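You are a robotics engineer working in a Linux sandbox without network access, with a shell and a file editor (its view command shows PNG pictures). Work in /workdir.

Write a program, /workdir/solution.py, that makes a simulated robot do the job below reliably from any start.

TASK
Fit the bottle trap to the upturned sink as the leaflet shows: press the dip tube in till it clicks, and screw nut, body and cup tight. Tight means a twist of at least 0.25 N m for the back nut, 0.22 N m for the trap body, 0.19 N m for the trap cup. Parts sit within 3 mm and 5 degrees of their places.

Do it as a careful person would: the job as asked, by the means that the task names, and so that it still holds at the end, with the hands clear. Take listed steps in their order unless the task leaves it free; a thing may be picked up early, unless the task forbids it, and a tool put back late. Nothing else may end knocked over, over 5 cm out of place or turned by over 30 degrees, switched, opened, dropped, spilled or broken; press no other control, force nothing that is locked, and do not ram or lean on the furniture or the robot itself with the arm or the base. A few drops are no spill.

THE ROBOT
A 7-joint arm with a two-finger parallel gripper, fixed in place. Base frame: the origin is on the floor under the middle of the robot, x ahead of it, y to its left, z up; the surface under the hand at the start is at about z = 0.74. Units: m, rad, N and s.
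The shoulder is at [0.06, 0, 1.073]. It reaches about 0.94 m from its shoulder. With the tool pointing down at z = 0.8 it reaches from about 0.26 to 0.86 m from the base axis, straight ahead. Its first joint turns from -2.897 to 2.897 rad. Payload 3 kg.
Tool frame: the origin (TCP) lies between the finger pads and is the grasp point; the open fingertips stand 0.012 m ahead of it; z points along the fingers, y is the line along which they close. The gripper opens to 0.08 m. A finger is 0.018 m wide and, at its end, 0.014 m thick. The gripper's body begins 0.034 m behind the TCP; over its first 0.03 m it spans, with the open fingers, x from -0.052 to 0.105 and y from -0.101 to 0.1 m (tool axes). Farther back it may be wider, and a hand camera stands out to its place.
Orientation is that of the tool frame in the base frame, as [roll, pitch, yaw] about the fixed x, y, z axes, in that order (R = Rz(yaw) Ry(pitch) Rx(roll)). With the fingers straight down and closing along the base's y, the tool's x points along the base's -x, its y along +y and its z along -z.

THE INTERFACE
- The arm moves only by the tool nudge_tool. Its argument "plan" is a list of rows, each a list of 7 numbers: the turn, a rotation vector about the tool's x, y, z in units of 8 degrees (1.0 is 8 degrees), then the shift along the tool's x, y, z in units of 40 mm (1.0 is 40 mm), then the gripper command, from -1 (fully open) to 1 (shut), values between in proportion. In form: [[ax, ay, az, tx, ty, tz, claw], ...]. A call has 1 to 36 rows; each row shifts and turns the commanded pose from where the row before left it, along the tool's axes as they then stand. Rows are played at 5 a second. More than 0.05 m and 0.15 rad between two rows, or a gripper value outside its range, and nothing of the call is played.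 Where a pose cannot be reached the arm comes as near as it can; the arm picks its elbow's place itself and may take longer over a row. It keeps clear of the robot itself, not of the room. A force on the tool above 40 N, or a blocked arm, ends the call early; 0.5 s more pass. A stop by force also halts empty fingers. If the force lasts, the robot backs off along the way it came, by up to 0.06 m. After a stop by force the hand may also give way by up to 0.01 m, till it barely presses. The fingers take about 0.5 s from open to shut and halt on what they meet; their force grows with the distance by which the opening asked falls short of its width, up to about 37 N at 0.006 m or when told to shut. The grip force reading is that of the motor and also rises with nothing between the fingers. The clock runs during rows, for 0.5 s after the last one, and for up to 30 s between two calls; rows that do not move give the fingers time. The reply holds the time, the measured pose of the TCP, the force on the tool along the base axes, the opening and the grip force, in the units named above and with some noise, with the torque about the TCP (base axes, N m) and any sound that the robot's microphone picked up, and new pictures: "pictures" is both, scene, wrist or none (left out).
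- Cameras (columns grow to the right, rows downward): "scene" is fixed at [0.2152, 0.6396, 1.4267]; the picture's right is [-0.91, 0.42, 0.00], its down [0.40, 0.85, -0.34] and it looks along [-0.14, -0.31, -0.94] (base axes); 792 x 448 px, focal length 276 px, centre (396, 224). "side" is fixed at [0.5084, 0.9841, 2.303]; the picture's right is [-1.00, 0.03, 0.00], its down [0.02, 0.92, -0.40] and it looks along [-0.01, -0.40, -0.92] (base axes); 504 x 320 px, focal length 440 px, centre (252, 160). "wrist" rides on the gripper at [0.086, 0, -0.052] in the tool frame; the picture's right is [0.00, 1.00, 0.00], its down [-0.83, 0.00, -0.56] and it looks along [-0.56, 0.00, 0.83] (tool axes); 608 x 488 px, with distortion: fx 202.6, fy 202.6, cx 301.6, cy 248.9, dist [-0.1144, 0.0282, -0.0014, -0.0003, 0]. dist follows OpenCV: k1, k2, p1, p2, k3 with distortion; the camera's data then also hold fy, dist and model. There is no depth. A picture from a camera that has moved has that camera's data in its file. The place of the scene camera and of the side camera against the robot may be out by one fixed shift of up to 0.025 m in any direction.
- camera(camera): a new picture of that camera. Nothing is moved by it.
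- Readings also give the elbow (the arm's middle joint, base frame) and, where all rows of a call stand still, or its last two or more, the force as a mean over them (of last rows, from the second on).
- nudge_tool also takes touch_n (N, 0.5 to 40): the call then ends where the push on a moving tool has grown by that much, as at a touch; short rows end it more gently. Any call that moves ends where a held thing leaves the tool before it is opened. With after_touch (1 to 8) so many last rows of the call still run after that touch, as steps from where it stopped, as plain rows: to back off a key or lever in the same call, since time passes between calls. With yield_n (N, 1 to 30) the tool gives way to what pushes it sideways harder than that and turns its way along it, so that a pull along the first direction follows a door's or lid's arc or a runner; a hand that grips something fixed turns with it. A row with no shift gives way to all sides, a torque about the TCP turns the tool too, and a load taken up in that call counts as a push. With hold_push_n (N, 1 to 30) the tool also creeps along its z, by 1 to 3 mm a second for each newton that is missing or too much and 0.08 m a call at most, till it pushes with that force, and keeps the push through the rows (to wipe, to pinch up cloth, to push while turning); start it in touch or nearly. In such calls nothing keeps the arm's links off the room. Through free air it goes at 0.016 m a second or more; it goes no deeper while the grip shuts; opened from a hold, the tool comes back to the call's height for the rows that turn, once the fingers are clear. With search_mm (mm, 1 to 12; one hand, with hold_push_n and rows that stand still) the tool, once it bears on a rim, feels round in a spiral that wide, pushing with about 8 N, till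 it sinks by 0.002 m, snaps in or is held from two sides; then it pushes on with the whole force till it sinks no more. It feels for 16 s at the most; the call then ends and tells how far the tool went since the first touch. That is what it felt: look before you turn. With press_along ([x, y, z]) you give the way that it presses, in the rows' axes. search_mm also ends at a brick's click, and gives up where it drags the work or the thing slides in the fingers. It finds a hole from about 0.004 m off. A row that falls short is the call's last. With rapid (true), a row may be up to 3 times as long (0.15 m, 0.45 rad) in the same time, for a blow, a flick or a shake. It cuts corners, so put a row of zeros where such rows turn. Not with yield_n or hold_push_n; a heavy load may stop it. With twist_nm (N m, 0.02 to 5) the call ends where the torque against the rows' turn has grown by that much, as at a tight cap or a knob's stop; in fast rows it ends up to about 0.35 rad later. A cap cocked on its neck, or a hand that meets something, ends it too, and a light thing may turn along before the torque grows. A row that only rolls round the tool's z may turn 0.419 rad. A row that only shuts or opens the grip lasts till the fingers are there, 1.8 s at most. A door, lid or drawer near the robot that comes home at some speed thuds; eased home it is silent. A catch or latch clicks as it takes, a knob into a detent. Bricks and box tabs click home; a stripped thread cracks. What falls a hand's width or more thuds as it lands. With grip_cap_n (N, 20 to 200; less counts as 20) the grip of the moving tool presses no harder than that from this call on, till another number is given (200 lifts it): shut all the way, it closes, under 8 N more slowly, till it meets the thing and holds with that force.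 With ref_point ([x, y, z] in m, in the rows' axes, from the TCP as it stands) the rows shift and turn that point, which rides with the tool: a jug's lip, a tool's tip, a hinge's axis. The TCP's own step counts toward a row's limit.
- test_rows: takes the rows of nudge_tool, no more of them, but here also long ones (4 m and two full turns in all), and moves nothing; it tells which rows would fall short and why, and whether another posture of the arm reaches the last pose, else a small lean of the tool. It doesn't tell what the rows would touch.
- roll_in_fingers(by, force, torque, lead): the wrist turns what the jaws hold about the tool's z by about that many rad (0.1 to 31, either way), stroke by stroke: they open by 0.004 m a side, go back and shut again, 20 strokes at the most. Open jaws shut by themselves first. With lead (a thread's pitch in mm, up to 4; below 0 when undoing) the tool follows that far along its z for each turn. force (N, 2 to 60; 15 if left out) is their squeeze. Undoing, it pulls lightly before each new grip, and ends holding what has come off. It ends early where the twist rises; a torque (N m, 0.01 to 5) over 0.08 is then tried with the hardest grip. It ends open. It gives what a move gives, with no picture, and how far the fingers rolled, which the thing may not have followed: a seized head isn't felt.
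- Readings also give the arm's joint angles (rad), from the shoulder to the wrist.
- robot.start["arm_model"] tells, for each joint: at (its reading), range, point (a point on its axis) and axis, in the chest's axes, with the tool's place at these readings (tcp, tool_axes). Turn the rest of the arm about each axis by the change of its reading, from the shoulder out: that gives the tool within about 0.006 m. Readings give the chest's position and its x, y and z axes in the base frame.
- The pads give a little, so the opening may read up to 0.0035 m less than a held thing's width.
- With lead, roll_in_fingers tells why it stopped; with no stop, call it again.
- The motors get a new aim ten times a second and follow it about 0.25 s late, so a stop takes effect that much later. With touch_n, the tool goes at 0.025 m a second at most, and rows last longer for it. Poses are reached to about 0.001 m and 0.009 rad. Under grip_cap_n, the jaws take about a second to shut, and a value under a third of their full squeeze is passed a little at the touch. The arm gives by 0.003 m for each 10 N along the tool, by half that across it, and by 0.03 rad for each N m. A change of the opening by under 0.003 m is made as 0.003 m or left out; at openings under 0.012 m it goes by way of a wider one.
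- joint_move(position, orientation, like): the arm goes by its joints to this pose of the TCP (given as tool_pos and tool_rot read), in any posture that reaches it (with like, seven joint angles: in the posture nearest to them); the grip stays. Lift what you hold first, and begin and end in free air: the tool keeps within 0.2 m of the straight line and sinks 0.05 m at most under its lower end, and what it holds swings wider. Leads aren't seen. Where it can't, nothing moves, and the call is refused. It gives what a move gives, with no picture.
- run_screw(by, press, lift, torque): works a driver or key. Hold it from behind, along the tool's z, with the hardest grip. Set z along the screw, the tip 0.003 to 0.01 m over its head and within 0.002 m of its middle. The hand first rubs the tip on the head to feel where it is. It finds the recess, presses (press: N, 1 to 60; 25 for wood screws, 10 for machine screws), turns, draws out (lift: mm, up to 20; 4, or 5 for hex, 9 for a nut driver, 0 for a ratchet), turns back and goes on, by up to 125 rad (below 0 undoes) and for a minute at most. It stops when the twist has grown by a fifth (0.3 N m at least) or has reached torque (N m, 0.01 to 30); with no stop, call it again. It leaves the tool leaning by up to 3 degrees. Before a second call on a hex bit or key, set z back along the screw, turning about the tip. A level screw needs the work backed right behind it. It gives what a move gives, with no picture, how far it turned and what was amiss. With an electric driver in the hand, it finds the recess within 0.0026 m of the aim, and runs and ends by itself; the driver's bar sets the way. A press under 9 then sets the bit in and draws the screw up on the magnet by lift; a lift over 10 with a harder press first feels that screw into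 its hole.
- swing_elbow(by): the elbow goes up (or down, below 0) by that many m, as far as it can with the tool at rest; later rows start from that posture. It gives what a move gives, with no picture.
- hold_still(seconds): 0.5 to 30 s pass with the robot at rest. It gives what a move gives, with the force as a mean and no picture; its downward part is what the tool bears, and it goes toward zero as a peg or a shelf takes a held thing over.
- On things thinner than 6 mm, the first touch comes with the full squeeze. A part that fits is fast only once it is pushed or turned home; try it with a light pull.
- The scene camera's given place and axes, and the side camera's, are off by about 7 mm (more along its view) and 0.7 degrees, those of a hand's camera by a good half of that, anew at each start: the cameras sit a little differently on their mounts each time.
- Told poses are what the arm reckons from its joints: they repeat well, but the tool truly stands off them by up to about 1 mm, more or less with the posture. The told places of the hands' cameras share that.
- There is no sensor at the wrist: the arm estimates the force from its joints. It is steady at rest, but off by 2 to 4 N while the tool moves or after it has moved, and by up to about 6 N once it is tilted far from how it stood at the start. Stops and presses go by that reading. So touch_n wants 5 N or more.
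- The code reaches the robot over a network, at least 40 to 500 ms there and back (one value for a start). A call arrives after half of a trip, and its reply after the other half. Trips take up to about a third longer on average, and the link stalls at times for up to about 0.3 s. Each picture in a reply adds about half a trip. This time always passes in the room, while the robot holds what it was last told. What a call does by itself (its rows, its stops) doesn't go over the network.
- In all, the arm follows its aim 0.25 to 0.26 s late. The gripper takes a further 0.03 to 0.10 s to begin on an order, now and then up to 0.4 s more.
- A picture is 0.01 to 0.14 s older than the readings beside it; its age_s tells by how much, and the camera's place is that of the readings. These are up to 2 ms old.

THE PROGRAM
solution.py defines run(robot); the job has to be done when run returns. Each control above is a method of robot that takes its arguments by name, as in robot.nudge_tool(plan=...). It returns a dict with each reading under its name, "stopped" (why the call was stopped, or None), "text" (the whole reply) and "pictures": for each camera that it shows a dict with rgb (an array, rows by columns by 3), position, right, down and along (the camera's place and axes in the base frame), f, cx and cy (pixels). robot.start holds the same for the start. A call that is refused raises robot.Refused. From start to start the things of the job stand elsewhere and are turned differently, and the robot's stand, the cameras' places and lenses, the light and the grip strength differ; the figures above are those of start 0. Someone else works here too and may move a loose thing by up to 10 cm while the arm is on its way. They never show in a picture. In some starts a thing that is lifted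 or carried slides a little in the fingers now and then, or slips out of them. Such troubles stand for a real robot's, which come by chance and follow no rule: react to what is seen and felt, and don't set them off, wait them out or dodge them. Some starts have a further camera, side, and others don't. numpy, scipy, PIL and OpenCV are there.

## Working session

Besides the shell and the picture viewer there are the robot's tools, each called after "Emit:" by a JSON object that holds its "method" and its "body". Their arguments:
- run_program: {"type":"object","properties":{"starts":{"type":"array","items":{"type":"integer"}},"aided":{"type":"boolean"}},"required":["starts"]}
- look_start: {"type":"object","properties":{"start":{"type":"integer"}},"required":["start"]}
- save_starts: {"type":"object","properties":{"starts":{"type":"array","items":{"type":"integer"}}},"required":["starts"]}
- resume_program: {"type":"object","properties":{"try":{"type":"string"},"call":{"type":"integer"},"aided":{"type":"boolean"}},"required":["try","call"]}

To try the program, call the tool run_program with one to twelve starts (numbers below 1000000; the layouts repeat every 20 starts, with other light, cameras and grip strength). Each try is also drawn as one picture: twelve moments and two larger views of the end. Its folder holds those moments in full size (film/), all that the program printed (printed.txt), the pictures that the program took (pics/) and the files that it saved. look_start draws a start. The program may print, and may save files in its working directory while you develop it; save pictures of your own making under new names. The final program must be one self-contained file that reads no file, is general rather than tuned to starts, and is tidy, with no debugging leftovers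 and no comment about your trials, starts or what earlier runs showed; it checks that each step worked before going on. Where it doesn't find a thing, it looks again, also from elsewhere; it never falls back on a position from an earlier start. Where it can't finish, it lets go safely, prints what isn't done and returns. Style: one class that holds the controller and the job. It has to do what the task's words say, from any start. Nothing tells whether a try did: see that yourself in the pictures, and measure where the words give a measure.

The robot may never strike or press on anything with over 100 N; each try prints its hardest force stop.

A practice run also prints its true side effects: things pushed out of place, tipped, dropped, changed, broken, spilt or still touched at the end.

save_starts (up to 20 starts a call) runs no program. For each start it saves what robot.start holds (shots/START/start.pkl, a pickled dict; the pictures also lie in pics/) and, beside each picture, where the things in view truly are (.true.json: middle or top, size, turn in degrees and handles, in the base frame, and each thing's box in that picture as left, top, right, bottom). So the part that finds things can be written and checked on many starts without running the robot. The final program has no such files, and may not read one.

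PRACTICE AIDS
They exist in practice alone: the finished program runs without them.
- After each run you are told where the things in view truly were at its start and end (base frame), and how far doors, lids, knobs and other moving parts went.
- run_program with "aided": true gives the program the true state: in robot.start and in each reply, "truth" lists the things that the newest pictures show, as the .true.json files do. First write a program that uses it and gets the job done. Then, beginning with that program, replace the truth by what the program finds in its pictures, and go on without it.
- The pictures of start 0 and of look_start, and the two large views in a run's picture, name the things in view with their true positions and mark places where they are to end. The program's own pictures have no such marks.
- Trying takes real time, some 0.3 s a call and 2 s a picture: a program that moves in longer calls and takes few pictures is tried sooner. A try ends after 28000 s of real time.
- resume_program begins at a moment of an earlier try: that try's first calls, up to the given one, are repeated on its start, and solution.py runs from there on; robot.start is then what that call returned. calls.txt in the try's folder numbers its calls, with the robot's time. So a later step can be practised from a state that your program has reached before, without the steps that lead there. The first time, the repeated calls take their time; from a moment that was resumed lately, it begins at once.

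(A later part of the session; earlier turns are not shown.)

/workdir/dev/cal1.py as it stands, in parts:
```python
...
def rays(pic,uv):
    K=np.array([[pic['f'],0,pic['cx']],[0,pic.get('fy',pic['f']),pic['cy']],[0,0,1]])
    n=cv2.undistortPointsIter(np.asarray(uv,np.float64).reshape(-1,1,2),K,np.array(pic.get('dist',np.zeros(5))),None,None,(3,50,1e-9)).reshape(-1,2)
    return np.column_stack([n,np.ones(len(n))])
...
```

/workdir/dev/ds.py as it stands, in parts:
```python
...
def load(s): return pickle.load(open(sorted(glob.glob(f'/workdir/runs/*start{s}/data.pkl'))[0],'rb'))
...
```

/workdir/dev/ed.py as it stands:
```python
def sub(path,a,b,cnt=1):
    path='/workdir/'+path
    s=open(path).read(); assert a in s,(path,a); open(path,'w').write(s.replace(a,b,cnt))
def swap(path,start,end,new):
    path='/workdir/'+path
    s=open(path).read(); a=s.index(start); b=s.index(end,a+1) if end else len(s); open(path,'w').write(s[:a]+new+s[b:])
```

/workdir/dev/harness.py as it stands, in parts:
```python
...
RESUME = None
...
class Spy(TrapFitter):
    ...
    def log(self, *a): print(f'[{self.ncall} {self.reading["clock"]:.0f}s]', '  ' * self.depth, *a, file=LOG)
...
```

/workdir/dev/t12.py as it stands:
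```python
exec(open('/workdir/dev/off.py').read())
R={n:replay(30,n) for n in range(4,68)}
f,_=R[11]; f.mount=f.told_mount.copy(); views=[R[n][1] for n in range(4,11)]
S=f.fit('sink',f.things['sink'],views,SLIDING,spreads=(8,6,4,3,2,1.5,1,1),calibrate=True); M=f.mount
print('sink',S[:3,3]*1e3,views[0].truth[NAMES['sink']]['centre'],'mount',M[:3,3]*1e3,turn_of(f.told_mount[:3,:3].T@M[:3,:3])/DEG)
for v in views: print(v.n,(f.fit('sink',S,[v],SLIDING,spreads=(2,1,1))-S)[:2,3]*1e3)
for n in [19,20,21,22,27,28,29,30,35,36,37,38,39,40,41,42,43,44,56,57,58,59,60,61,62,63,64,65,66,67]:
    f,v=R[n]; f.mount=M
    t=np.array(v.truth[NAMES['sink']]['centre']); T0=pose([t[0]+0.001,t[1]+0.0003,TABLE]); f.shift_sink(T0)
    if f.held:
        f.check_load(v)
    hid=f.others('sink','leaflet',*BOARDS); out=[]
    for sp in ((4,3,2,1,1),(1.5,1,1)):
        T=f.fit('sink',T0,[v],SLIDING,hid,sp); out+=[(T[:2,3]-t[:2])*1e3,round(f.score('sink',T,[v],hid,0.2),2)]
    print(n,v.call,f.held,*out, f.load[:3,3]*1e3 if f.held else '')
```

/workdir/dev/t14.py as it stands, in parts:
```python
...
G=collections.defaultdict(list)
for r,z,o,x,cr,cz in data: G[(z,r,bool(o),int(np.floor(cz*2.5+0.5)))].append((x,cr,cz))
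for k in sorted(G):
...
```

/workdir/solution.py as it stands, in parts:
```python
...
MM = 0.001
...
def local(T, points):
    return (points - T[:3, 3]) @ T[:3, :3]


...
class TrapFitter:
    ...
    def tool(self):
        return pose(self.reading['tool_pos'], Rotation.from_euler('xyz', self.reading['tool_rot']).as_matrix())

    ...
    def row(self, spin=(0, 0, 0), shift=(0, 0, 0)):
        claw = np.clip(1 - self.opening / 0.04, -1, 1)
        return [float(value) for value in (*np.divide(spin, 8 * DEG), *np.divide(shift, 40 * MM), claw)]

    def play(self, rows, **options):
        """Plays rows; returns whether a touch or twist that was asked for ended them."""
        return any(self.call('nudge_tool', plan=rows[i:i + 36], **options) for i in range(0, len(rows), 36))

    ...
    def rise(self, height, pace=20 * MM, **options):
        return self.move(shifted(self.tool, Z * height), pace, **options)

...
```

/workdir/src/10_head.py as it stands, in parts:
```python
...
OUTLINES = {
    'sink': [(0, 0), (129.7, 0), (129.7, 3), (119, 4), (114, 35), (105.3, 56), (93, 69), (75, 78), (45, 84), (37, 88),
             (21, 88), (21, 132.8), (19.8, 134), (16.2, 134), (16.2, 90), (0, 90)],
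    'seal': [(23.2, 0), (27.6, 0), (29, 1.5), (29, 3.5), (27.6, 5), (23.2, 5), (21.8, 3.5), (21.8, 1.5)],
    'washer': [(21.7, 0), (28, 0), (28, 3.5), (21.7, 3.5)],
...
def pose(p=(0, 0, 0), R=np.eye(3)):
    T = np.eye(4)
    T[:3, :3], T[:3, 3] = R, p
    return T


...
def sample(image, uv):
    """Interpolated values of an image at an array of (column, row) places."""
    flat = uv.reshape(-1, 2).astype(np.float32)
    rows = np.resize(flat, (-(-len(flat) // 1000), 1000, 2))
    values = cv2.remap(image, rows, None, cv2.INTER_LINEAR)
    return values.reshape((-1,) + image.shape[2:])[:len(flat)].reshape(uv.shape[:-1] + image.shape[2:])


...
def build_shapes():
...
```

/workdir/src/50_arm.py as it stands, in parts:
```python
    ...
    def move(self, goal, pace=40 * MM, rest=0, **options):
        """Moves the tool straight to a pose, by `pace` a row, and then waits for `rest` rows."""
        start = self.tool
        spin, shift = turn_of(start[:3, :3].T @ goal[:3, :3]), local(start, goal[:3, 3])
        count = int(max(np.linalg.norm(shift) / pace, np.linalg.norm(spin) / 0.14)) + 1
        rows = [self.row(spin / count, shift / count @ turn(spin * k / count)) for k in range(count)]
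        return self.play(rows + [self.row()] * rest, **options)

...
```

```bash
cd /workdir; python - <<'E'
import sys; sys.path.insert(0,'dev')
from ed import *
swap('src/10_head.py',"    'sink': [","    'seal': [","""    'sink': [(0, 0), (130, 0), (130, 3), (115.8, 3), (107.5, 47), (103.5, 59), (98, 67), (90, 74.5), (75, 80), (45, 84),
             (37, 88), (21, 88), (21, 132.8), (19.8, 134), (16.1, 134), (16.1, 90), (0, 90)],
""")
E
sed -i 's/np.floor(cz\*2.5+0.5)/np.floor(cz*10+0.5)/; s/<150/<100/' dev/t14.py; python dev/t14.py | sed 's/np.float64//g;s/np.float32//g'
```

```text
{'first': 1, 'over': 3, 'sink': 6, 'board': 4, 'rubber seal': 2, 'plastic washer': 2, 'stepped gasket': 2, 'back nut': 2, 'trap body': 2, 'dip tube': 2, 'end': 1, 'trap cup': 2}
20 9 [-0.34  0.05] [ 89.44  -4.8  -49.44]
21 10 [0.14 0.03] [ 89.01  -0.45 -55.93]
22 13 [-0.19 -0.53] [ 82.36  -1.81 -51.52]
25 11 [ 0.15 -0.3 ] [ 85.8    0.99 -50.09]
27 10 [-0.29 -0.29] [ 85.34   2.49 -52.37]
30 12 [ 0.48 -0.19] [ 84.65   0.75 -51.46]
33 11 [0.44 0.43] [ 80.99   0.6  -47.54]
36 12 [-0.63 -0.02] [ 86.23   2.13 -52.82]
38 10 [-0.04  0.32] [ 87.21  -1.29 -47.21]
((-0.0), (130.0), True, -2) 112 n=(0.98 -0.18) [((-0.18), 0.84)]
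((0.0), (130.0), True, -1) 178 n=(0.99 -0.10) [((-0.04), 0.88)]
((3.0), (115.8), False, -2) 129 n=(0.98 -0.20) [((0.11), 0.9)]
((3.0), (115.8), False, -1) 159 n=(0.99 -0.10) [((0.3), 0.8)]
((3.0), (115.8), False, 0) 407 n=(1.00 0.01) [((0.03), 0.89)]
((3.0), (115.8), False, 1) 565 n=(0.99 0.11) [((-0.17), 0.86)]
((3.0), (115.8), False, 2) 479 n=(0.99 0.17) [((0.16), 0.85)]
((3.0), (115.8), True, 2) 252 n=(0.98 0.19) [((0.78), 0.83)]
((3.0), (130.0), False, -2) 114 n=(0.98 -0.18) [((0.35), 0.84)]
((3.0), (130.0), False, -1) 176 n=(0.99 -0.10) [((0.28), 0.88)]
((3.0), (130.0), True, 0) 242 n=(1.00 0.03) [((0.31), 0.91)]
((3.0), (130.0), True, 1) 436 n=(0.99 0.10) [((0.16), 0.9)]
((3.0), (130.0), True, 2) 1112 n=(0.98 0.21) [((-0.29), 0.89)]
((3.0), (130.0), True, 3) 1600 n=(0.95 0.30) [((-0.33), 0.88)]
((3.0), (130.0), True, 4) 2301 n=(0.92 0.40) [((-0.12), 0.82)]
((3.0), (130.0), True, 5) 109 n=(0.88 0.47) [((0.06), 0.72)]
((47.0), (107.5), True, 2) 962 n=(0.98 0.22) [((0.44), 0.85)]
((47.0), (107.5), True, 3) 826 n=(0.96 0.28) [((0.18), 0.72)]
((48.5), (107.2), True, 3) 120 n=(0.95 0.32) [((0.19), 0.58), ((5.11), 0.69)]
((51.5), (106.2), True, 3) 120 n=(0.95 0.32) [((0.22), 0.59), ((5.01), 0.68)]
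((54.5), (105.2), True, 3) 119 n=(0.95 0.32) [((0.2), 0.6), ((4.86), 0.67)]
((57.5), (104.2), True, 3) 119 n=(0.95 0.32) [((0.24), 0.61), ((4.72), 0.66)]
((59.0), (103.5), True, 3) 577 n=(0.94 0.34) [((0.43), 0.55), ((4.32), 0.76)]
((59.0), (103.5), True, 4) 1876 n=(0.92 0.40) [((-2.94), 0.57), ((0.39), 0.67)]
((59.0), (103.5), True, 5) 1661 n=(0.87 0.50) [((0.18), 0.81)]
((59.0), (103.5), True, 6) 222 n=(0.83 0.56) [((-0.03), 0.83)]
((67.0), (98.0), True, 6) 204 n=(0.79 0.61) [((-0.11), 0.86)]
((67.0), (98.0), True, 7) 187 n=(0.73 0.68) [((-0.34), 0.87)]
((74.5), (90.0), True, 8) 100 n=(0.58 0.81) [((-0.1), 0.82)]
((88.0), (21.0), False, -3) 120 n=(0.96 -0.29) [((-0.7), 0.72)]
((88.0), (21.0), False, -2) 348 n=(0.98 -0.21) [((-0.33), 0.65)]
((88.0), (21.0), False, -1) 317 n=(1.00 -0.09) [((-5.56), 0.48), ((-0.29), 0.77)]
((88.0), (21.0), False, 0) 233 n=(1.00 -0.03) [((-3.49), 0.58), ((-0.24), 0.7)]
((88.0), (21.0), True, 0) 154 n=(1.00 0.02) [((0.05), 0.48)]
((89.7), (21.0), True, 0) 130 n=(1.00 -0.00) [((-2.62), 0.38), ((-0.13), 0.6)]
((90.0), (16.1), False, 1) 188 n=(0.99 0.10) [((2.81), 0.51)]
((90.0), (16.1), False, 2) 401 n=(0.98 0.20) [((-1.4), 0.5)]
((90.0), (16.1), False, 3) 251 n=(0.95 0.31) [((-1.86), 0.46)]
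((90.0), (16.1), False, 4) 189 n=(0.92 0.39) [((-1.8), 0.61)]
((93.2), (21.0), True, 0) 130 n=(1.00 -0.00) [((-2.37), 0.37), ((-0.15), 0.59)]
((96.6), (21.0), True, 0) 130 n=(1.00 -0.00) [((-2.56), 0.35), ((-0.13), 0.56)]
((100.1), (21.0), True, 0) 130 n=(1.00 -0.00) [((-0.17), 0.54)]
((103.5), (21.0), True, 0) 130 n=(1.00 -0.00) [((-0.11), 0.5)]
((107.0), (21.0), True, 0) 130 n=(1.00 -0.00) [((-0.08), 0.48)]
((110.4), (21.0), True, 0) 130 n=(1.00 -0.00) [((-6.58), 0.59), ((-0.15), 0.44)]
((113.8), (21.0), True, 0) 130 n=(1.00 -0.00) [((-0.16), 0.39)]
((117.3), (21.0), True, 0) 130 n=(1.00 -0.00) [((-6.31), 0.67)]
((120.7), (21.0), True, 0) 130 n=(1.00 -0.00) [((-5.97), 0.66)]
((124.2), (21.0), True, 0) 130 n=(1.00 -0.00) [((-5.86), 0.72)]
((127.6), (21.0), True, 0) 130 n=(1.00 -0.00) [((-5.5), 0.86)]
((128.9), (16.1), True, 0) 112 n=(1.00 -0.00) [((-0.24), 0.91)]
((131.1), (21.0), True, 0) 130 n=(1.00 -0.00) [((-5.23), 0.86)]
((132.3), (16.1), True, 0) 130 n=(1.00 -0.00) [((-0.12), 0.9)]
((132.8), (21.0), True, 0) 144 n=(1.00 0.02) [((-4.94), 0.9)]
((132.8), (21.0), True, 1) 274 n=(0.99 0.10) [((-4.9), 0.88)]
((132.8), (21.0), True, 2) 310 n=(0.98 0.20) [((-4.72), 0.89)]
((132.8), (21.0), True, 3) 383 n=(0.95 0.30) [((-4.45), 0.91)]
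((132.8), (21.0), True, 4) 250 n=(0.92 0.40) [((-4.32), 0.91)]
((132.8), (21.0), True, 5) 156 n=(0.87 0.49) [((-3.88), 0.89)]
((132.8), (21.0), True, 6) 120 n=(0.81 0.59) [((-3.46), 0.89)]
((134.0), (16.1), False, 0) 138 n=(1.00 0.03) [((-0.01), 0.9)]
((134.0), (16.1), False, 1) 264 n=(0.99 0.10) [((-0.06), 0.88)]
((134.0), (16.1), False, 2) 334 n=(0.98 0.20) [((-0.04), 0.9)]
((134.0), (16.1), False, 3) 346 n=(0.95 0.30) [((-0.05), 0.92)]
((134.0), (16.1), False, 4) 242 n=(0.92 0.40) [((-0.09), 0.94)]
((134.0), (16.1), False, 5) 142 n=(0.87 0.50) [((-0.01), 0.94)]
((134.0), (16.1), False, 7) 107 n=(0.72 0.69) [((-0.02), 0.96)]
((134.0), (16.1), False, 9) 114 n=(0.44 0.90) [((-0.02), 0.95)]
((134.0), (16.1), True, -3) 270 n=(0.95 -0.30) [((-0.01), 0.92)]
((134.0), (16.1), True, -2) 181 n=(0.98 -0.20) [((-0.01), 0.94)]
((134.0), (16.1), True, -1) 361 n=(0.99 -0.10) [((-0.01), 0.93)]
((134.0), (16.1), True, 0) 152 n=(1.00 -0.02) [((-0.03), 0.92)]
((134.0), (19.8), True, 9) 123 n=(0.44 0.90) [((-1.71), 0.93)]
```

```bash
cd /workdir; sed -i 's/(107.5, 47), (103.5, 59), (98, 67)/(107.8, 47), (103.7, 59.1), (97.8, 67)/; s/(0, 0), (130, 0), (130, 3), (115.8, 3)/(0, 0), (130, 0), (130, 2.6), (115.9, 3)/' src/10_head.py; python dev/t12.py
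```

```text
sink [441.86 226.54 740.  ] [0.441, 0.226, 0.807] mount [ 87.24  -2.41 -48.01] [ 0.57  0.25 -0.17]
4 [ 0.1  -0.29]
5 [0.07 0.03]
6 [-0.14  0.08]
7 [0.69 0.15]
8 [-0.04  0.07]
9 [-0.14  0.15]
10 [-0.21 -0.66]
19 61 seal [1.01 0.6 ] 0.76 [1.01 0.6 ] 0.76 [ -0.11 -24.45   9.58]
20 66 seal [0.52 0.83] 0.73 [0.52 0.83] 0.73 [ -0.2  -24.42   9.59]
21 74 None [0.85 0.65] 0.84 [0.85 0.65] 0.84 
22 77 None [1.1  0.85] 0.83 [1.1  0.84] 0.83 
27 96 washer [0.55 0.34] 0.8 [0.55 0.34] 0.8 [ 0.74 -0.    8.49]
28 101 washer [0.52 0.57] 0.8 [0.52 0.57] 0.8 [0.66 0.01 8.48]
29 114 None [0.75 0.37] 0.82 [0.75 0.37] 0.82 
30 117 None [1.52 0.68] 0.86 [1.52 0.68] 0.86 
35 136 nut [0.96 0.52] 0.85 [0.96 0.52] 0.85 [ 1.41  0.   15.22]
36 141 nut [0.79 0.27] 0.87 [0.79 0.27] 0.87 [ 1.28  0.02 15.27]
37 146 nut [0.74 0.56] 0.86 [0.74 0.56] 0.86 [ 1.23  0.02 15.3 ]
38 151 nut [1.04 0.42] 0.86 [1.04 0.42] 0.86 [ 1.23  0.02 15.34]
39 156 nut [0.71 0.24] 0.87 [0.7  0.24] 0.87 [ 1.09  0.02 15.4 ]
40 253 None [0.08 0.28] 0.84 [0.08 0.28] 0.84 
41 256 None [0.31 0.32] 0.87 [0.31 0.32] 0.87 
42 260 None [-0.01  0.2 ] 0.88 [-0.01  0.2 ] 0.88 
43 283 None [0.59 0.16] 0.85 [0.59 0.16] 0.85 
44 286 None [ 0.27 -0.07] 0.87 [ 0.27 -0.07] 0.87 
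56 329 gasket [ 0.4  -0.36] 0.85 [ 0.4  -0.36] 0.85 [-13.88   0.12  27.38]
57 334 gasket [ 0.28 -0.35] 0.79 [ 0.28 -0.35] 0.79 [-11.43   0.12  25.75]
58 339 gasket [ 0.22 -0.21] 0.79 [ 0.22 -0.21] 0.79 [-13.2    0.13  26.91]
59 341 gasket [ 0.33 -0.3 ] 0.8 [ 0.34 -0.3 ] 0.8 [-13.45   0.15  27.11]
60 352 None [ 0.35 -0.06] 0.86 [ 0.35 -0.06] 0.86 
61 355 None [0.82 0.41] 0.87 [0.82 0.41] 0.87 
62 359 None [0.13 0.09] 0.81 [0.13 0.09] 0.81 
63 372 None [0.76 0.1 ] 0.85 [0.76 0.11] 0.85 
64 375 None [ 0.65 -0.01] 0.84 [ 0.65 -0.01] 0.84 
65 379 None [0.22 0.27] 0.81 [0.22 0.28] 0.81 
66 391 None [1.06 0.37] 0.85 [1.06 0.37] 0.85 
67 394 None [0.64 0.11] 0.85 [0.64 0.11] 0.85 
```

```bash
cd /workdir; cat > dev/x.sh <<'E'
# x.sh experiment.py : solution = src + harness + experiment
cd /workdir; cat src/*.py dev/harness.py $1 > solution.py; python -c "import solution" && rm -f log.txt
E
cat > dev/e1.py <<'E'

def run(robot):
    f = Spy(robot); f.opening = 0.024
    def go(tag, fn):
        try: fn()
        except RuntimeError as e: print(tag, 'STOP', str(e)[:70])
        r = f.reading; print(tag, np.array(r['tool_pos']) * 1000, r['wrist_force'])
    def to_touch():
        f.rise(0.003, MM); f.rise(-0.008, MM, touch_n=6)
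    for k in range(5):
        for mode in 'ABC':
            try:
                if k or mode != 'A': to_touch()
                f.play([f.row()] * 10, hold_push_n=15); f.play([f.row()] * 10, hold_push_n=30)
                if mode == 'A': f.rise(0.016, 8 * MM)
                if mode == 'B': f.rise(0.012, 1 * MM)
                if mode == 'C': f.play([f.row()] * 8, hold_push_n=3); f.rise(0.004, MM)
                print(k, mode, 'ok', np.array(f.reading['tool_pos']) * 1000)
            except RuntimeError as e: print(k, mode, 'STOP call', f.ncall, str(e)[:70])
    f.rise(0.04)
    out = []
    for axis in (X, Y, Z):
        for step, n in ((0.25, 8), (-0.25, 8), (0.5, 3), (-0.5, 3), (0.5, 1), (-0.5, 1), (0.5, 1), (-0.5, 1), (0, 2)):
            for i in range(n):
                p0 = f.tool[:3, 3]; f.play([f.row(shift=axis * step * MM), f.row()])
                out.append((*(axis * step), *(local(f.tool, p0) * -1000)))
    np.savetxt('steps.txt', out, fmt='%.2f')
E
sh dev/x.sh dev/e1.py
```

```text
(no output)
```

Emit:
{"method": "resume_program", "body": {"try": "030_start13", "call": 364}}

```text
start 13: the program crashed; ended at 564 s after 0 calls; force stops 1, the hardest at 79 N; side effects: tr gasket is still touched; picture: runs/031_start13/film.png
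truly, at the start (base frame, m): upturned steel sink middle [0.441, 0.226, 0.807], turned -72.0 degrees; rubber seal middle [0.265, 0.466, 0.762], turned -38.0 degrees; plastic washer middle [0.179, 0.534, 0.762], turned -38.0 degrees; stepped gasket middle [0.155, 0.464, 0.757], turned 29.0 degrees; back nut middle [0.346, 0.503, 0.759], turned 29.0 degrees; trap body middle [0.7, 0.087, 0.777], turned -141.0 degrees; dip tube middle [0.61, 0.051, 0.765], turned -96.0 degrees; trap cup middle [0.855, 0.025, 0.778], turned -68.0 degrees; parts board middle [0.213, 0.488, 0.75], turned -38.0 degrees
truly, at the end (base frame, m): upturned steel sink middle [0.441, 0.228, 0.807], turned -72.0 degrees; rubber seal middle [0.441, 0.228, 0.83], turned -150.0 degrees; plastic washer middle [0.44, 0.228, 0.835], turned -49.0 degrees; stepped gasket middle [0.441, 0.228, 0.873], turned 19.0 degrees; back nut middle [0.441, 0.228, 0.844], turned 133.0 degrees; trap body middle [0.7, 0.087, 0.777], turned -141.0 degrees; dip tube middle [0.61, 0.051, 0.765], turned -96.0 degrees; trap cup middle [0.855, 0.025, 0.778], turned -68.0 degrees; parts board middle [0.704, 0.039, 0.761], turned -45.0 degrees; leaflet middle [0.675, 0.516, 0.873], turned -40.0 degrees; parts board middle [0.213, 0.488, 0.75], turned -38.0 degrees
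Traceback (most recent call last):
  File "solution.py", line 1596, in run
    f = Spy(robot); f.opening = 0.024
  File "solution.py", line 299, in __init__
    camera = robot.start['pictures']['wrist']
             ~~~~~~~~~~~~~~~~~~~~~~~^^^^^^^^^
KeyError: 'wrist'
```

```bash
cd /workdir; python - <<'E'
import sys; sys.path.insert(0,'dev')
from ed import *
sub('dev/harness.py','''def run(robot):
    t0 = time.time()
    if RESUME:
        f = Spy.__new__(Spy); vars(f).update(pickle.load(open(RESUME, 'rb'))); f.robot, f.reading, f.shapes = robot, robot.start, build_shapes()
        f.survey = lambda: None; f.depth = 0; inner = f.install
''','''def restore(robot, path):
    f = Spy.__new__(Spy); vars(f).update(pickle.load(open(path, 'rb'))); f.robot, f.reading, f.shapes = robot, robot.start, build_shapes()
    f.depth = 0
    return f
def run(robot):
    t0 = time.time()
    if RESUME:
        f = restore(robot, RESUME); f.survey = lambda: None; inner = f.install
''')
sub('dev/e1.py',"f = Spy(robot);","f = restore(robot, '/workdir/runs/030_start13/s_gasket_286.pkl');")
E
sh dev/x.sh dev/e1.py
```

```text
(no output)
```

Emit:
{"method": "resume_program", "body": {"try": "030_start13", "call": 364}}

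```text
start 13: the program ran to its end; ended at 797 s after 162 calls; force stops 8, the hardest at 58 N; side effects: none; picture: runs/032_start13/film.png
truly, at the start (base frame, m): upturned steel sink middle [0.441, 0.226, 0.807], turned -72.0 degrees; rubber seal middle [0.265, 0.466, 0.762], turned -38.0 degrees; plastic washer middle [0.179, 0.534, 0.762], turned -38.0 degrees; stepped gasket middle [0.155, 0.464, 0.757], turned 29.0 degrees; back nut middle [0.346, 0.503, 0.759], turned 29.0 degrees; trap body middle [0.7, 0.087, 0.777], turned -141.0 degrees; dip tube middle [0.61, 0.051, 0.765], turned -96.0 degrees; trap cup middle [0.855, 0.025, 0.778], turned -68.0 degrees; parts board middle [0.213, 0.488, 0.75], turned -38.0 degrees
truly, at the end (base frame, m): upturned steel sink middle [0.442, 0.229, 0.807], turned -72.0 degrees; rubber seal middle [0.442, 0.229, 0.83], turned -150.0 degrees; plastic washer middle [0.441, 0.229, 0.835], turned -49.0 degrees; stepped gasket middle [0.443, 0.229, 0.873], turned 18.0 degrees; back nut middle [0.442, 0.229, 0.844], turned 133.0 degrees; trap body middle [0.7, 0.087, 0.777], turned -141.0 degrees; dip tube middle [0.61, 0.051, 0.765], turned -96.0 degrees; trap cup middle [0.855, 0.025, 0.778], turned -68.0 degrees; parts board middle [0.704, 0.039, 0.761], turned -45.0 degrees; leaflet middle [0.675, 0.516, 0.873], turned -40.0 degrees; parts board middle [0.213, 0.488, 0.75], turned -38.0 degrees
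0 A ok [446.1 229.5 893.8]
0 B STOP call 294 stopped in row 2: the force on the tool passed its limit at 53 N (the 
0 C STOP call 299 stopped in row 7: the force on the tool passed its limit at 40 N (the 
1 A ok [446.5 230.5 893.9]
1 B STOP call 309 stopped in row 2: the force on the tool passed its limit at 54 N (the 
1 C ok [448.  230.9 894. ]
2 A ok [447.6 230.8 894. ]
2 B STOP call 325 stopped in row 2: the force on the tool passed its limit at 52 N (the 
2 C ok [448.5 231.1 893.8]
3 A STOP call 336 stopped in row 2: the force on the tool passed its limit at 45 N (the 
3 B STOP call 341 stopped in row 2: the force on the tool passed its limit at 58 N (the 
3 C ok [449.5 231.3 893.4]
4 A STOP call 352 stopped in row 3: the force on the tool passed its limit at 49 N (the 
4 B STOP call 357 stopped in row 2: the force on the tool passed its limit at 47 N (the 
4 C ok [450.3 231.1 893.9]
```

```bash
cd /workdir; sed -e 's/joints allow a turn[^]]*\]//' -e 's/| stops so far[^N]*N//' runs/032_start13/log.txt | cut -c1-200 | head -34; python - <<'E'
import numpy as np
np.set_printoptions(precision=2,suppress=True,linewidth=200)
d=np.loadtxt('/workdir/runs/032_start13/steps.txt'); 
for a in range(3):
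    x=d[a*28:(a+1)*28]; print('axis',a); print(' cmd ',x[:,a]); print(' got ',x[:,3+a]); print(' err ',np.cumsum(x[:,3+a]-x[:,a])); print(' side',np.cumsum(x[:,3+(a+1)%3]),'\n side',np.cumsum(x[:,3+(a+2)%3]))
E
```

```text
[287 566s]  . nudge 10 {'hold_push_n': 15} p [446.6 230.6 890.3] F [-5.   0.  14.1] tz 0.09 op 24.0 j7 0.05 mean force: [-4.73, -0.5, 13.67] |   
[288 569s]  . nudge 10 {'hold_push_n': 30} p [446.7 230.6 890.3] F [-9.7 -2.7 28.8] tz 0.08 op 24.0 j7 0.05 mean force: [-9.68, -2.78, 29.05] |   
[289 570s]  . nudge 3  p [446.1 229.5 893.8] F [ 0.   1.  -0.4] tz -0.16 op 24.0 j7 0.05   
[290 571s]  . nudge 4  p [446.3 230.  896.8] F [ 0.   0.6 -0.6] tz -0.18 op 24.0 j7 0.05   
[291 574s]  . nudge 9 {'touch_n': 6} p [446.1 229.9 890.6] F [-0.2  0.9  1. ] tz -0.06 op 24.0 j7 0.05   | stopped in row 9: the force on the tool changed by as much as was asked; the commanded pose n
[292 576s]  . nudge 10 {'hold_push_n': 15} p [446.1 230.2 890.5] F [-4.6 -2.  14.9] tz -0.06 op 24.0 j7 0.05 mean force: [-4.43, -1.73, 14.23] |   
[293 579s]  . nudge 10 {'hold_push_n': 30} p [446.2 230.2 890.5] F [-9.7 -4.9 31.6] tz -0.07 op 24.0 j7 0.05 mean force: [-9.05, -4.57, 29.45] |   
[294 580s]  . nudge 13  p [446.2 230.2 890.9] F [-0.1  0.   1.4] tz -0.12 op 24.0 j7 0.05   | stopped in row 2: the force on the tool passed its limit at 53 N (the readings are from after the stop); t
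[295 581s]  . nudge 4  p [446.7 230.6 892.4] F [ 0.9 -1.   0.7] tz -0.13 op 24.0 j7 0.05   
[296 583s]  . nudge 9 {'touch_n': 6} p [446.8 230.7 890.7] F [-0.3  0.   1.9] tz -0.02 op 24.0 j7 0.05   | stopped in row 6: the force on the tool changed by as much as was asked; the commanded pose n
[297 586s]  . nudge 10 {'hold_push_n': 15} p [446.8 230.7 890.6] F [-4.3 -2.4 15.2] tz -0.01 op 24.0 j7 0.05 mean force: [-4.1, -2.35, 14.38] |   
[298 588s]  . nudge 10 {'hold_push_n': 30} p [446.9 230.8 890.6] F [-8.7 -5.1 29.7] tz -0.03 op 24.0 j7 0.05 mean force: [-8.57, -5.01, 28.94] |   
[299 590s]  . nudge 8 {'hold_push_n': 3} p [446.6 230.5 890.9] F [0.2 0.1 1. ] tz -0.03 op 24.0 j7 0.05 mean force: [-2.01, -0.94, 7.43] |   | stopped in row 7: the force on the tool passed its limit 
[300 591s]  . nudge 4  p [446.4 230.3 893.3] F [0.3 0.5 0.4] tz -0.14 op 24.0 j7 0.05   
[301 593s]  . nudge 9 {'touch_n': 6} p [446.8 230.7 890.8] F [0.7 0.3 0.9] tz -0.01 op 24.0 j7 0.05   | stopped in row 7: the force on the tool changed by as much as was asked; the commanded pose now 
[302 596s]  . nudge 10 {'hold_push_n': 15} p [446.8 230.7 890.7] F [-3.9 -2.3 15.5] tz -0.01 op 24.0 j7 0.05 mean force: [-3.51, -2.16, 14.43] |   
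[303 598s]  . nudge 10 {'hold_push_n': 30} p [446.8 230.8 890.7] F [-8.2 -4.8 29.8] tz -0.03 op 24.0 j7 0.05 mean force: [-8.01, -4.76, 29.09] |   
[304 599s]  . nudge 3  p [446.5 230.5 893.9] F [0.9 0.2 0.6] tz -0.19 op 24.0 j7 0.05   
[305 601s]  . nudge 4  p [446.8 230.2 896.7] F [ 0.1 -0.2  0.5] tz -0.17 op 24.0 j7 0.05   
[306 603s]  . nudge 9 {'touch_n': 6} p [446.6 230.3 890.7] F [-0.2  0.9  0.6] tz 0.00 op 24.0 j7 0.05   | stopped in row 9: the force on the tool changed by as much as was asked; the commanded pose no
[307 606s]  . nudge 10 {'hold_push_n': 15} p [446.6 230.3 890.5] F [-4.6 -1.6 15. ] tz -0.01 op 24.0 j7 0.05 mean force: [-4.43, -1.54, 14.37] |   
[308 608s]  . nudge 10 {'hold_push_n': 30} p [446.7 230.3 890.5] F [-9.3 -4.4 29.7] tz -0.02 op 24.0 j7 0.05 mean force: [-9.04, -4.24, 29.07] |   
[309 609s]  . nudge 13  p [446.8 230.3 890.6] F [-0.5  0.2  1.9] tz 0.00 op 24.0 j7 0.05   | stopped in row 2: the force on the tool passed its limit at 54 N (the readings are from after the stop); th
[310 610s]  . nudge 4  p [447.8 231.1 892.6] F [ 0.1  1.2 -0.3] tz -0.03 op 24.0 j7 0.05   
[311 612s]  . nudge 9 {'touch_n': 6} p [448.3 231.1 890.7] F [ 0.1 -0.4  0.8] tz 0.05 op 24.0 j7 0.05   | stopped in row 6: the force on the tool changed by as much as was asked; the commanded pose no
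[312 615s]  . nudge 10 {'hold_push_n': 15} p [448.3 231.1 890.6] F [-4.1 -2.9 15.2] tz 0.05 op 24.0 j7 0.05 mean force: [-3.96, -2.83, 14.29] |   
[313 617s]  . nudge 10 {'hold_push_n': 30} p [448.3 231.2 890.6] F [-8.7 -5.6 29.7] tz 0.05 op 24.0 j7 0.05 mean force: [-8.47, -5.54, 28.87] |   
[314 620s]  . nudge 8 {'hold_push_n': 3} p [448.3 231.1 890.7] F [ 0.5 -0.1  1.4] tz 0.05 op 24.0 j7 0.05 mean force: [-0.98, -1.02, 4.98] |   
[315 621s]  . nudge 5  p [448.  230.9 894. ] F [0.8 0.6 0.4] tz -0.02 op 24.0 j7 0.05   
[316 622s]  . nudge 4  p [448.  230.9 896.6] F [0.2 1.5 0.3] tz -0.16 op 24.0 j7 0.05   
[317 625s]  . nudge 9 {'touch_n': 6} p [447.8 230.7 890.6] F [-1.4 -0.3  1.4] tz 0.08 op 24.0 j7 0.05   | stopped in row 9: the force on the tool changed by as much as was asked; the commanded pose no
[318 628s]  . nudge 10 {'hold_push_n': 15} p [447.8 230.7 890.5] F [-5.7 -2.9 15. ] tz 0.05 op 24.0 j7 0.05 mean force: [-5.52, -2.83, 14.42] |   
[319 630s]  . nudge 10 {'hold_push_n': 30} p [447.8 230.7 890.5] F [-10.3  -5.7  29.7] tz 0.05 op 24.0 j7 0.05 mean force: [-10.04, -5.55, 29.01] |   
[320 631s]  . nudge 3  p [447.6 230.8 894. ] F [-0.9  0.3 -0.1] tz -0.12 op 24.0 j7 0.05   
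axis 0
 cmd  [ 0.25  0.25  0.25  0.25  0.25  0.25  0.25  0.25 -0.25 -0.25 -0.25 -0.25 -0.25 -0.25 -0.25 -0.25  0.5   0.5   0.5  -0.5  -0.5  -0.5   0.5  -0.5   0.5  -0.5   0.    0.  ]
 got  [-0.22 -0.   -0.    0.44  0.05 -0.   -0.    0.89 -0.   -0.   -0.93 -0.   -0.   -0.   -0.   -0.   -0.   -0.    0.75 -0.66 -0.05 -0.   -0.   -0.   -0.   -0.   -0.   -0.  ]
 err  [-0.47 -0.72 -0.97 -0.78 -0.98 -1.23 -1.48 -0.84 -0.59 -0.34 -1.02 -0.77 -0.52 -0.27 -0.02  0.23 -0.27 -0.77 -0.52 -0.68 -0.23  0.27 -0.23  0.27 -0.23  0.27  0.27  0.27]
 side [-0.   -0.   -0.    0.23  0.14  0.14  0.14  0.6   0.6   0.6   0.22  0.22  0.22  0.22  0.22  0.22  0.22  0.22  0.73  0.05  0.14  0.14  0.14  0.14  0.14  0.14  0.14  0.14] 
 side [0.1 0.1 0.1 0.1 0.2 0.2 0.2 0.3 0.3 0.3 0.2 0.2 0.2 0.2 0.2 0.2 0.2 0.2 0.1 0.3 0.3 0.3 0.3 0.3 0.3 0.3 0.3 0.3]
axis 1
 cmd  [ 0.25  0.25  0.25  0.25  0.25  0.25  0.25  0.25 -0.25 -0.25 -0.25 -0.25 -0.25 -0.25 -0.25 -0.25  0.5   0.5   0.5  -0.5  -0.5  -0.5   0.5  -0.5   0.5  -0.5   0.    0.  ]
 got  [ 0.93 -0.   -0.   -0.   -0.   -0.    0.8  -0.09 -0.   -0.   -1.02  0.05 -0.   -0.   -0.   -0.   -0.   -0.    0.88 -0.97  0.14 -0.   -0.   -0.   -0.   -0.   -0.   -0.  ]
 err  [ 0.68  0.43  0.18 -0.07 -0.32 -0.57 -0.02 -0.36 -0.11  0.14 -0.63 -0.33 -0.08  0.17  0.42  0.67  0.17 -0.33  0.05 -0.42  0.22  0.72  0.22  0.72  0.22  0.72  0.72  0.72]
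 side [-0.1 -0.1 -0.1 -0.1 -0.1 -0.1  0.   0.   0.   0.   0.1  0.1  0.1  0.1  0.1  0.1  0.1  0.1 -0.3 -0.1 -0.1 -0.1 -0.1 -0.1 -0.1 -0.1 -0.1 -0.1] 
 side [-0.6  -0.6  -0.6  -0.6  -0.6  -0.6  -1.02 -0.97 -0.97 -0.97 -0.55 -0.46 -0.46 -0.46 -0.46 -0.46 -0.46 -0.46 -1.15 -0.64 -0.6  -0.6  -0.6  -0.6  -0.6  -0.6  -0.6  -0.6 ]
axis 2
 cmd  [ 0.25  0.25  0.25  0.25  0.25  0.25  0.25  0.25 -0.25 -0.25 -0.25 -0.25 -0.25 -0.25 -0.25 -0.25  0.5   0.5   0.5  -0.5  -0.5  -0.5   0.5  -0.5   0.5  -0.5   0.    0.  ]
 got  [-0.  -0.  -0.  -0.   1.2 -0.1 -0.  -0.  -0.  -0.  -0.  -0.  -0.  -1.2  0.1 -0.1 -0.   1.2 -0.1 -0.  -1.   0.1 -0.1 -0.  -0.  -0.  -0.  -0. ]
 err  [-0.25 -0.5  -0.75 -1.   -0.05 -0.4  -0.65 -0.9  -0.65 -0.4  -0.15  0.1   0.35 -0.6  -0.25 -0.1  -0.6   0.1  -0.5   0.   -0.5   0.1  -0.5   0.   -0.5   0.    0.    0.  ]
 side [-0.   -0.   -0.   -0.    0.09  0.09  0.09  0.09  0.09  0.09  0.09  0.09  0.09  0.    0.    0.    0.    0.18  0.18  0.18  0.    0.    0.    0.    0.    0.    0.    0.  ] 
 side [-0.   -0.   -0.   -0.    0.05  0.05  0.05  0.05  0.05  0.05  0.05  0.05  0.05  0.23  0.23  0.23  0.23  0.1   0.1   0.1   0.01  0.01  0.01  0.01  0.01  0.01  0.01  0.01]
```

```bash
cd /workdir; cat > dev/e1.py <<'E'

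def run(robot):
    f = restore(robot, '/workdir/runs/030_start13/s_gasket_286.pkl'); f.opening = 0.024
    R = f.tool[:3, :3]
    def to_touch():
        f.move(pose(np.array([441.7, 228.2, 895]) * MM, R), 3 * MM, rest=1); f.rise(-0.008, MM, touch_n=6)
    def F(): return np.array(f.reading['wrist_force'])
    hold = lambda n, force: f.play([f.row()] * n, hold_push_n=force)
    for k in range(4):
        for mode in 'ABDEFGH':
            out = []
            try:
                to_touch()
                if mode in 'ABDF': hold(10, 15); hold(10, 30); out.append(F())
                if mode == 'A': f.rise(0.016, 8 * MM)
                if mode == 'B': f.rise(0.012, MM)
                if mode == 'D': f.play([f.row()] * 3); out.append(F()); f.rise(0.012, MM)
                if mode == 'E': hold(10, 20); out.append(F()); f.rise(0.012, MM)
                if mode == 'F':
                    for n in (22, 14, 6): hold(5, n); out.append(F())
                    f.rise(0.006, MM)
                if mode == 'G': f.rise(-0.008, 0.7 * MM, rest=2); out.append(F()); f.rise(0.012, MM)
                if mode == 'H': f.rise(-0.012, 0.7 * MM, touch_n=28); out.append(F()); f.rise(0.004, MM)
                print(k, mode, 'ok', *out)
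            except RuntimeError as e: print(k, mode, 'STOP', f.ncall, str(e)[8:17], str(e)[58:66], *out)
    f.rise(0.04)
E
sh dev/x.sh dev/e1.py
```

```text
(no output)
```

Emit:
{"method": "resume_program", "body": {"try": "030_start13", "call": 364}}

```text
start 13: the program ran to its end; ended at 851 s after 144 calls; force stops 6, the hardest at 62 N; side effects: none; picture: runs/033_start13/film.png
truly, at the start (base frame, m): upturned steel sink middle [0.441, 0.226, 0.807], turned -72.0 degrees; rubber seal middle [0.265, 0.466, 0.762], turned -38.0 degrees; plastic washer middle [0.179, 0.534, 0.762], turned -38.0 degrees; stepped gasket middle [0.155, 0.464, 0.757], turned 29.0 degrees; back nut middle [0.346, 0.503, 0.759], turned 29.0 degrees; trap body middle [0.7, 0.087, 0.777], turned -141.0 degrees; dip tube middle [0.61, 0.051, 0.765], turned -96.0 degrees; trap cup middle [0.855, 0.025, 0.778], turned -68.0 degrees; parts board middle [0.213, 0.488, 0.75], turned -38.0 degrees
truly, at the end (base frame, m): upturned steel sink middle [0.443, 0.229, 0.807], turned -72.0 degrees; rubber seal middle [0.443, 0.23, 0.83], turned -150.0 degrees; plastic washer middle [0.442, 0.23, 0.835], turned -49.0 degrees; stepped gasket middle [0.445, 0.23, 0.872], turned 18.0 degrees; back nut middle [0.443, 0.229, 0.844], turned 134.0 degrees; trap body middle [0.7, 0.087, 0.777], turned -141.0 degrees; dip tube middle [0.61, 0.051, 0.765], turned -96.0 degrees; trap cup middle [0.855, 0.025, 0.778], turned -68.0 degrees; parts board middle [0.704, 0.039, 0.761], turned -45.0 degrees; leaflet middle [0.675, 0.516, 0.873], turned -40.0 degrees; parts board middle [0.213, 0.488, 0.75], turned -38.0 degrees
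0 A ok [-5.9 -5.8 27.4]
0 B ok [-9.2 -6.1 29.7]
0 D STOP 302 in row 2: t 44 N ( [-9.6 -4.5 30.7] [-9.5 -4.4 30.7]
0 E ok [-5.9 -2.  17.7]
0 F ok [-10.1  -5.4  29.7] [-7.8 -3.9 22.4] [-5.2 -2.3 15.3] [-2.7 -0.9  8. ]
0 G STOP 317 in row 7: t 40 N (
0 H ok [-0.4  0.5  0.1]
1 A ok [-10.6  -5.7  30.1]
1 B STOP 331 in row 2: t 40 N ( [-10.   -6.3  30. ]
1 D ok [-8.8 -4.1 29.9] [-8.7 -4.  29.8]
1 E ok [-6.  -2.9 18.7]
1 F ok [-9.6 -4.2 29.9] [-7.4 -2.8 22.6] [-4.2 -0.9 12.8] [-1.4  0.6  5.9]
1 G ok [-6.6 -2.9 20.3]
1 H ok [-0.4  1.   0.6]
2 A ok [-9.  -4.7 30. ]
2 B STOP 367 in row 2: t 62 N ( [-10.7  -3.8  29.8]
2 D STOP 373 in row 2: t 47 N ( [-9.5 -4.7 29.9] [-9.5 -4.7 29.9]
2 E STOP 377 in row 2: t 40 N ( [-6.4 -4.3 20.1]
2 F ok [-9.4 -4.5 29.9] [-4.5 -3.5 21.9] [-1.5 -1.9 12.2] [-2.7 -0.5  7.7]
2 G ok [-8.  -3.8 19.7]
2 H ok [-0.3  0.1  1.5]
3 A ok [-10.8  -5.4  29.2]
3 B ok [-9.  -4.5 27.7]
3 D ok [-9.7 -4.5 30.2] [-9.6 -4.4 30.3]
3 E ok [-7.2 -4.3 21.1]
3 F ok [-9.9 -4.5 30.1] [-7.8 -3.2 22.8] [-5.2 -2.5 15. ] [-2.6 -1.   7.2]
3 G ok [-6.2 -2.2 19.5]
3 H ok [-1.7  0.6  1.4]
```

```bash
cd /workdir; grep -h -o "stopped in row [0-9]*: the force on the tool changed.*" runs/02*/printed.txt runs/01*/printed.txt | cut -c1-330 | sed 's/row [0-9]*/row N/' | sort | uniq -c | sort -rn | head -3; grep -h -o "stopped[^|]*" runs/0*/printed.txt | sed 's/[0-9.]\+/N/g' | cut -c1-200 | sort | uniq -c | sort -rn | head -20; grep -n "self.row\|self.play\|\.align(" src/*.py
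```

```text
     17 stopped in row N: the force on the tool changed by as much as was asked; the commanded pose now lies on the row's line, as far along as the tool got
     16 stopped in row N: the force on the tool changed by as much as was asked; the commanded pose now lies on the row's line, as far along as the tool got"]
     18 stopped stopped in row N: the force on the tool changed by as much as was asked; the commanded pose now lies on the row's line, as far along as the tool got
     18 stopped in row N: the force on the tool changed by as much as was asked; the commanded pose now lies on the row's line, as far along as the tool got"]
      8 stopped in row N: the force on the tool passed its limit at N N (the 
      6 stopped', 'text', 'clock', 'tool_pos', 'tool_rot', 'wrist_force', 'mean force', 'ft_torque', 'opening', 'grip_force', 'joint angles', 'elbow', "joints allow a turn about the tool's z of", 'chest posit
      3 stopped in row N: the torque grew by the amount asked; the commanded pose is now the measured one']
      2 stopped: the twist at the wrist rose to the torque asked for']
      2 stopped stopped in row N: the force on the tool passed its limit at N N (the readings are from after the stop); the commanded pose is now the measured one
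      2 stopped in row N: the force on the tool passed its limit at N N (the readings are from after the stop); the commanded pose is now the measured one']
      2 stopped in row N: the force on the tool passed its limit at N N (the readings are from after the stop); the commanded pose is now the measured one
      2 stopped in row N: it sank and bears again, or is held from two sides; the commanded pose is now the measured one
      1 stopped': None, 'clock': N, 'tool_pos': [N, N, N], 'tool_rot': [-N, -N, -N], 'wrist_force': [-N, N, N], 'mean force': [-N, N, N], 'ft_torque': [-N, -N, N], 'opening': N, 'grip_force': N, 'joint angles
      1 stopped', 'text', 'taken', 'truth', 'pictures'])
      1 stopped stopped in row N: the held thing left the tool; the commanded pose is now the measured one
      1 stopped in row N: the force on the tool changed by as much as was asked; the commanded pose now lies on the row's line, as far along as the tool got
      1 stopped in row N: it sank and bears again, or is held from two sides; the commanded pose is now the measured one']
src/50_arm.py:87:        rows = [self.row(spin / count, shift / count @ turn(spin * k / count)) for k in range(count)]
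src/50_arm.py:88:        return self.play(rows + [self.row()] * rest, **options)
src/50_arm.py:104:        self.play([self.row()])
src/60_looking.py:5:        self.play([self.row()], pictures='wrist')
src/80_job.py:88:            self.align(pose(self.axis(height + 9), R) @ np.linalg.inv(self.load), self.load[:3, 3])
src/80_job.py:105:            self.align(pose(self.axis(height + (6 if name == 'seal' else 2.5)) + aside, R) @ unload, bottom)
src/80_job.py:128:        self.align(pose(self.axis(height + 12), self.downward(facing)))
src/80_job.py:149:            self.play([self.row()] * 14, hold_push_n=force)
src/80_job.py:163:        self.align(pose(self.axis(HEIGHTS['tube'][2] + 94), self.tool[:3, :3]))
src/80_job.py:172:        return self.play([self.row()] * 2 * bool(options) + [self.row(Z * angle / count)] * count, **options)
src/80_job.py:191:        self.align(goal)
src/80_job.py:202:            self.play([self.row(0.03 * Z)] + [self.row()] * 3, hold_push_n=18)
```

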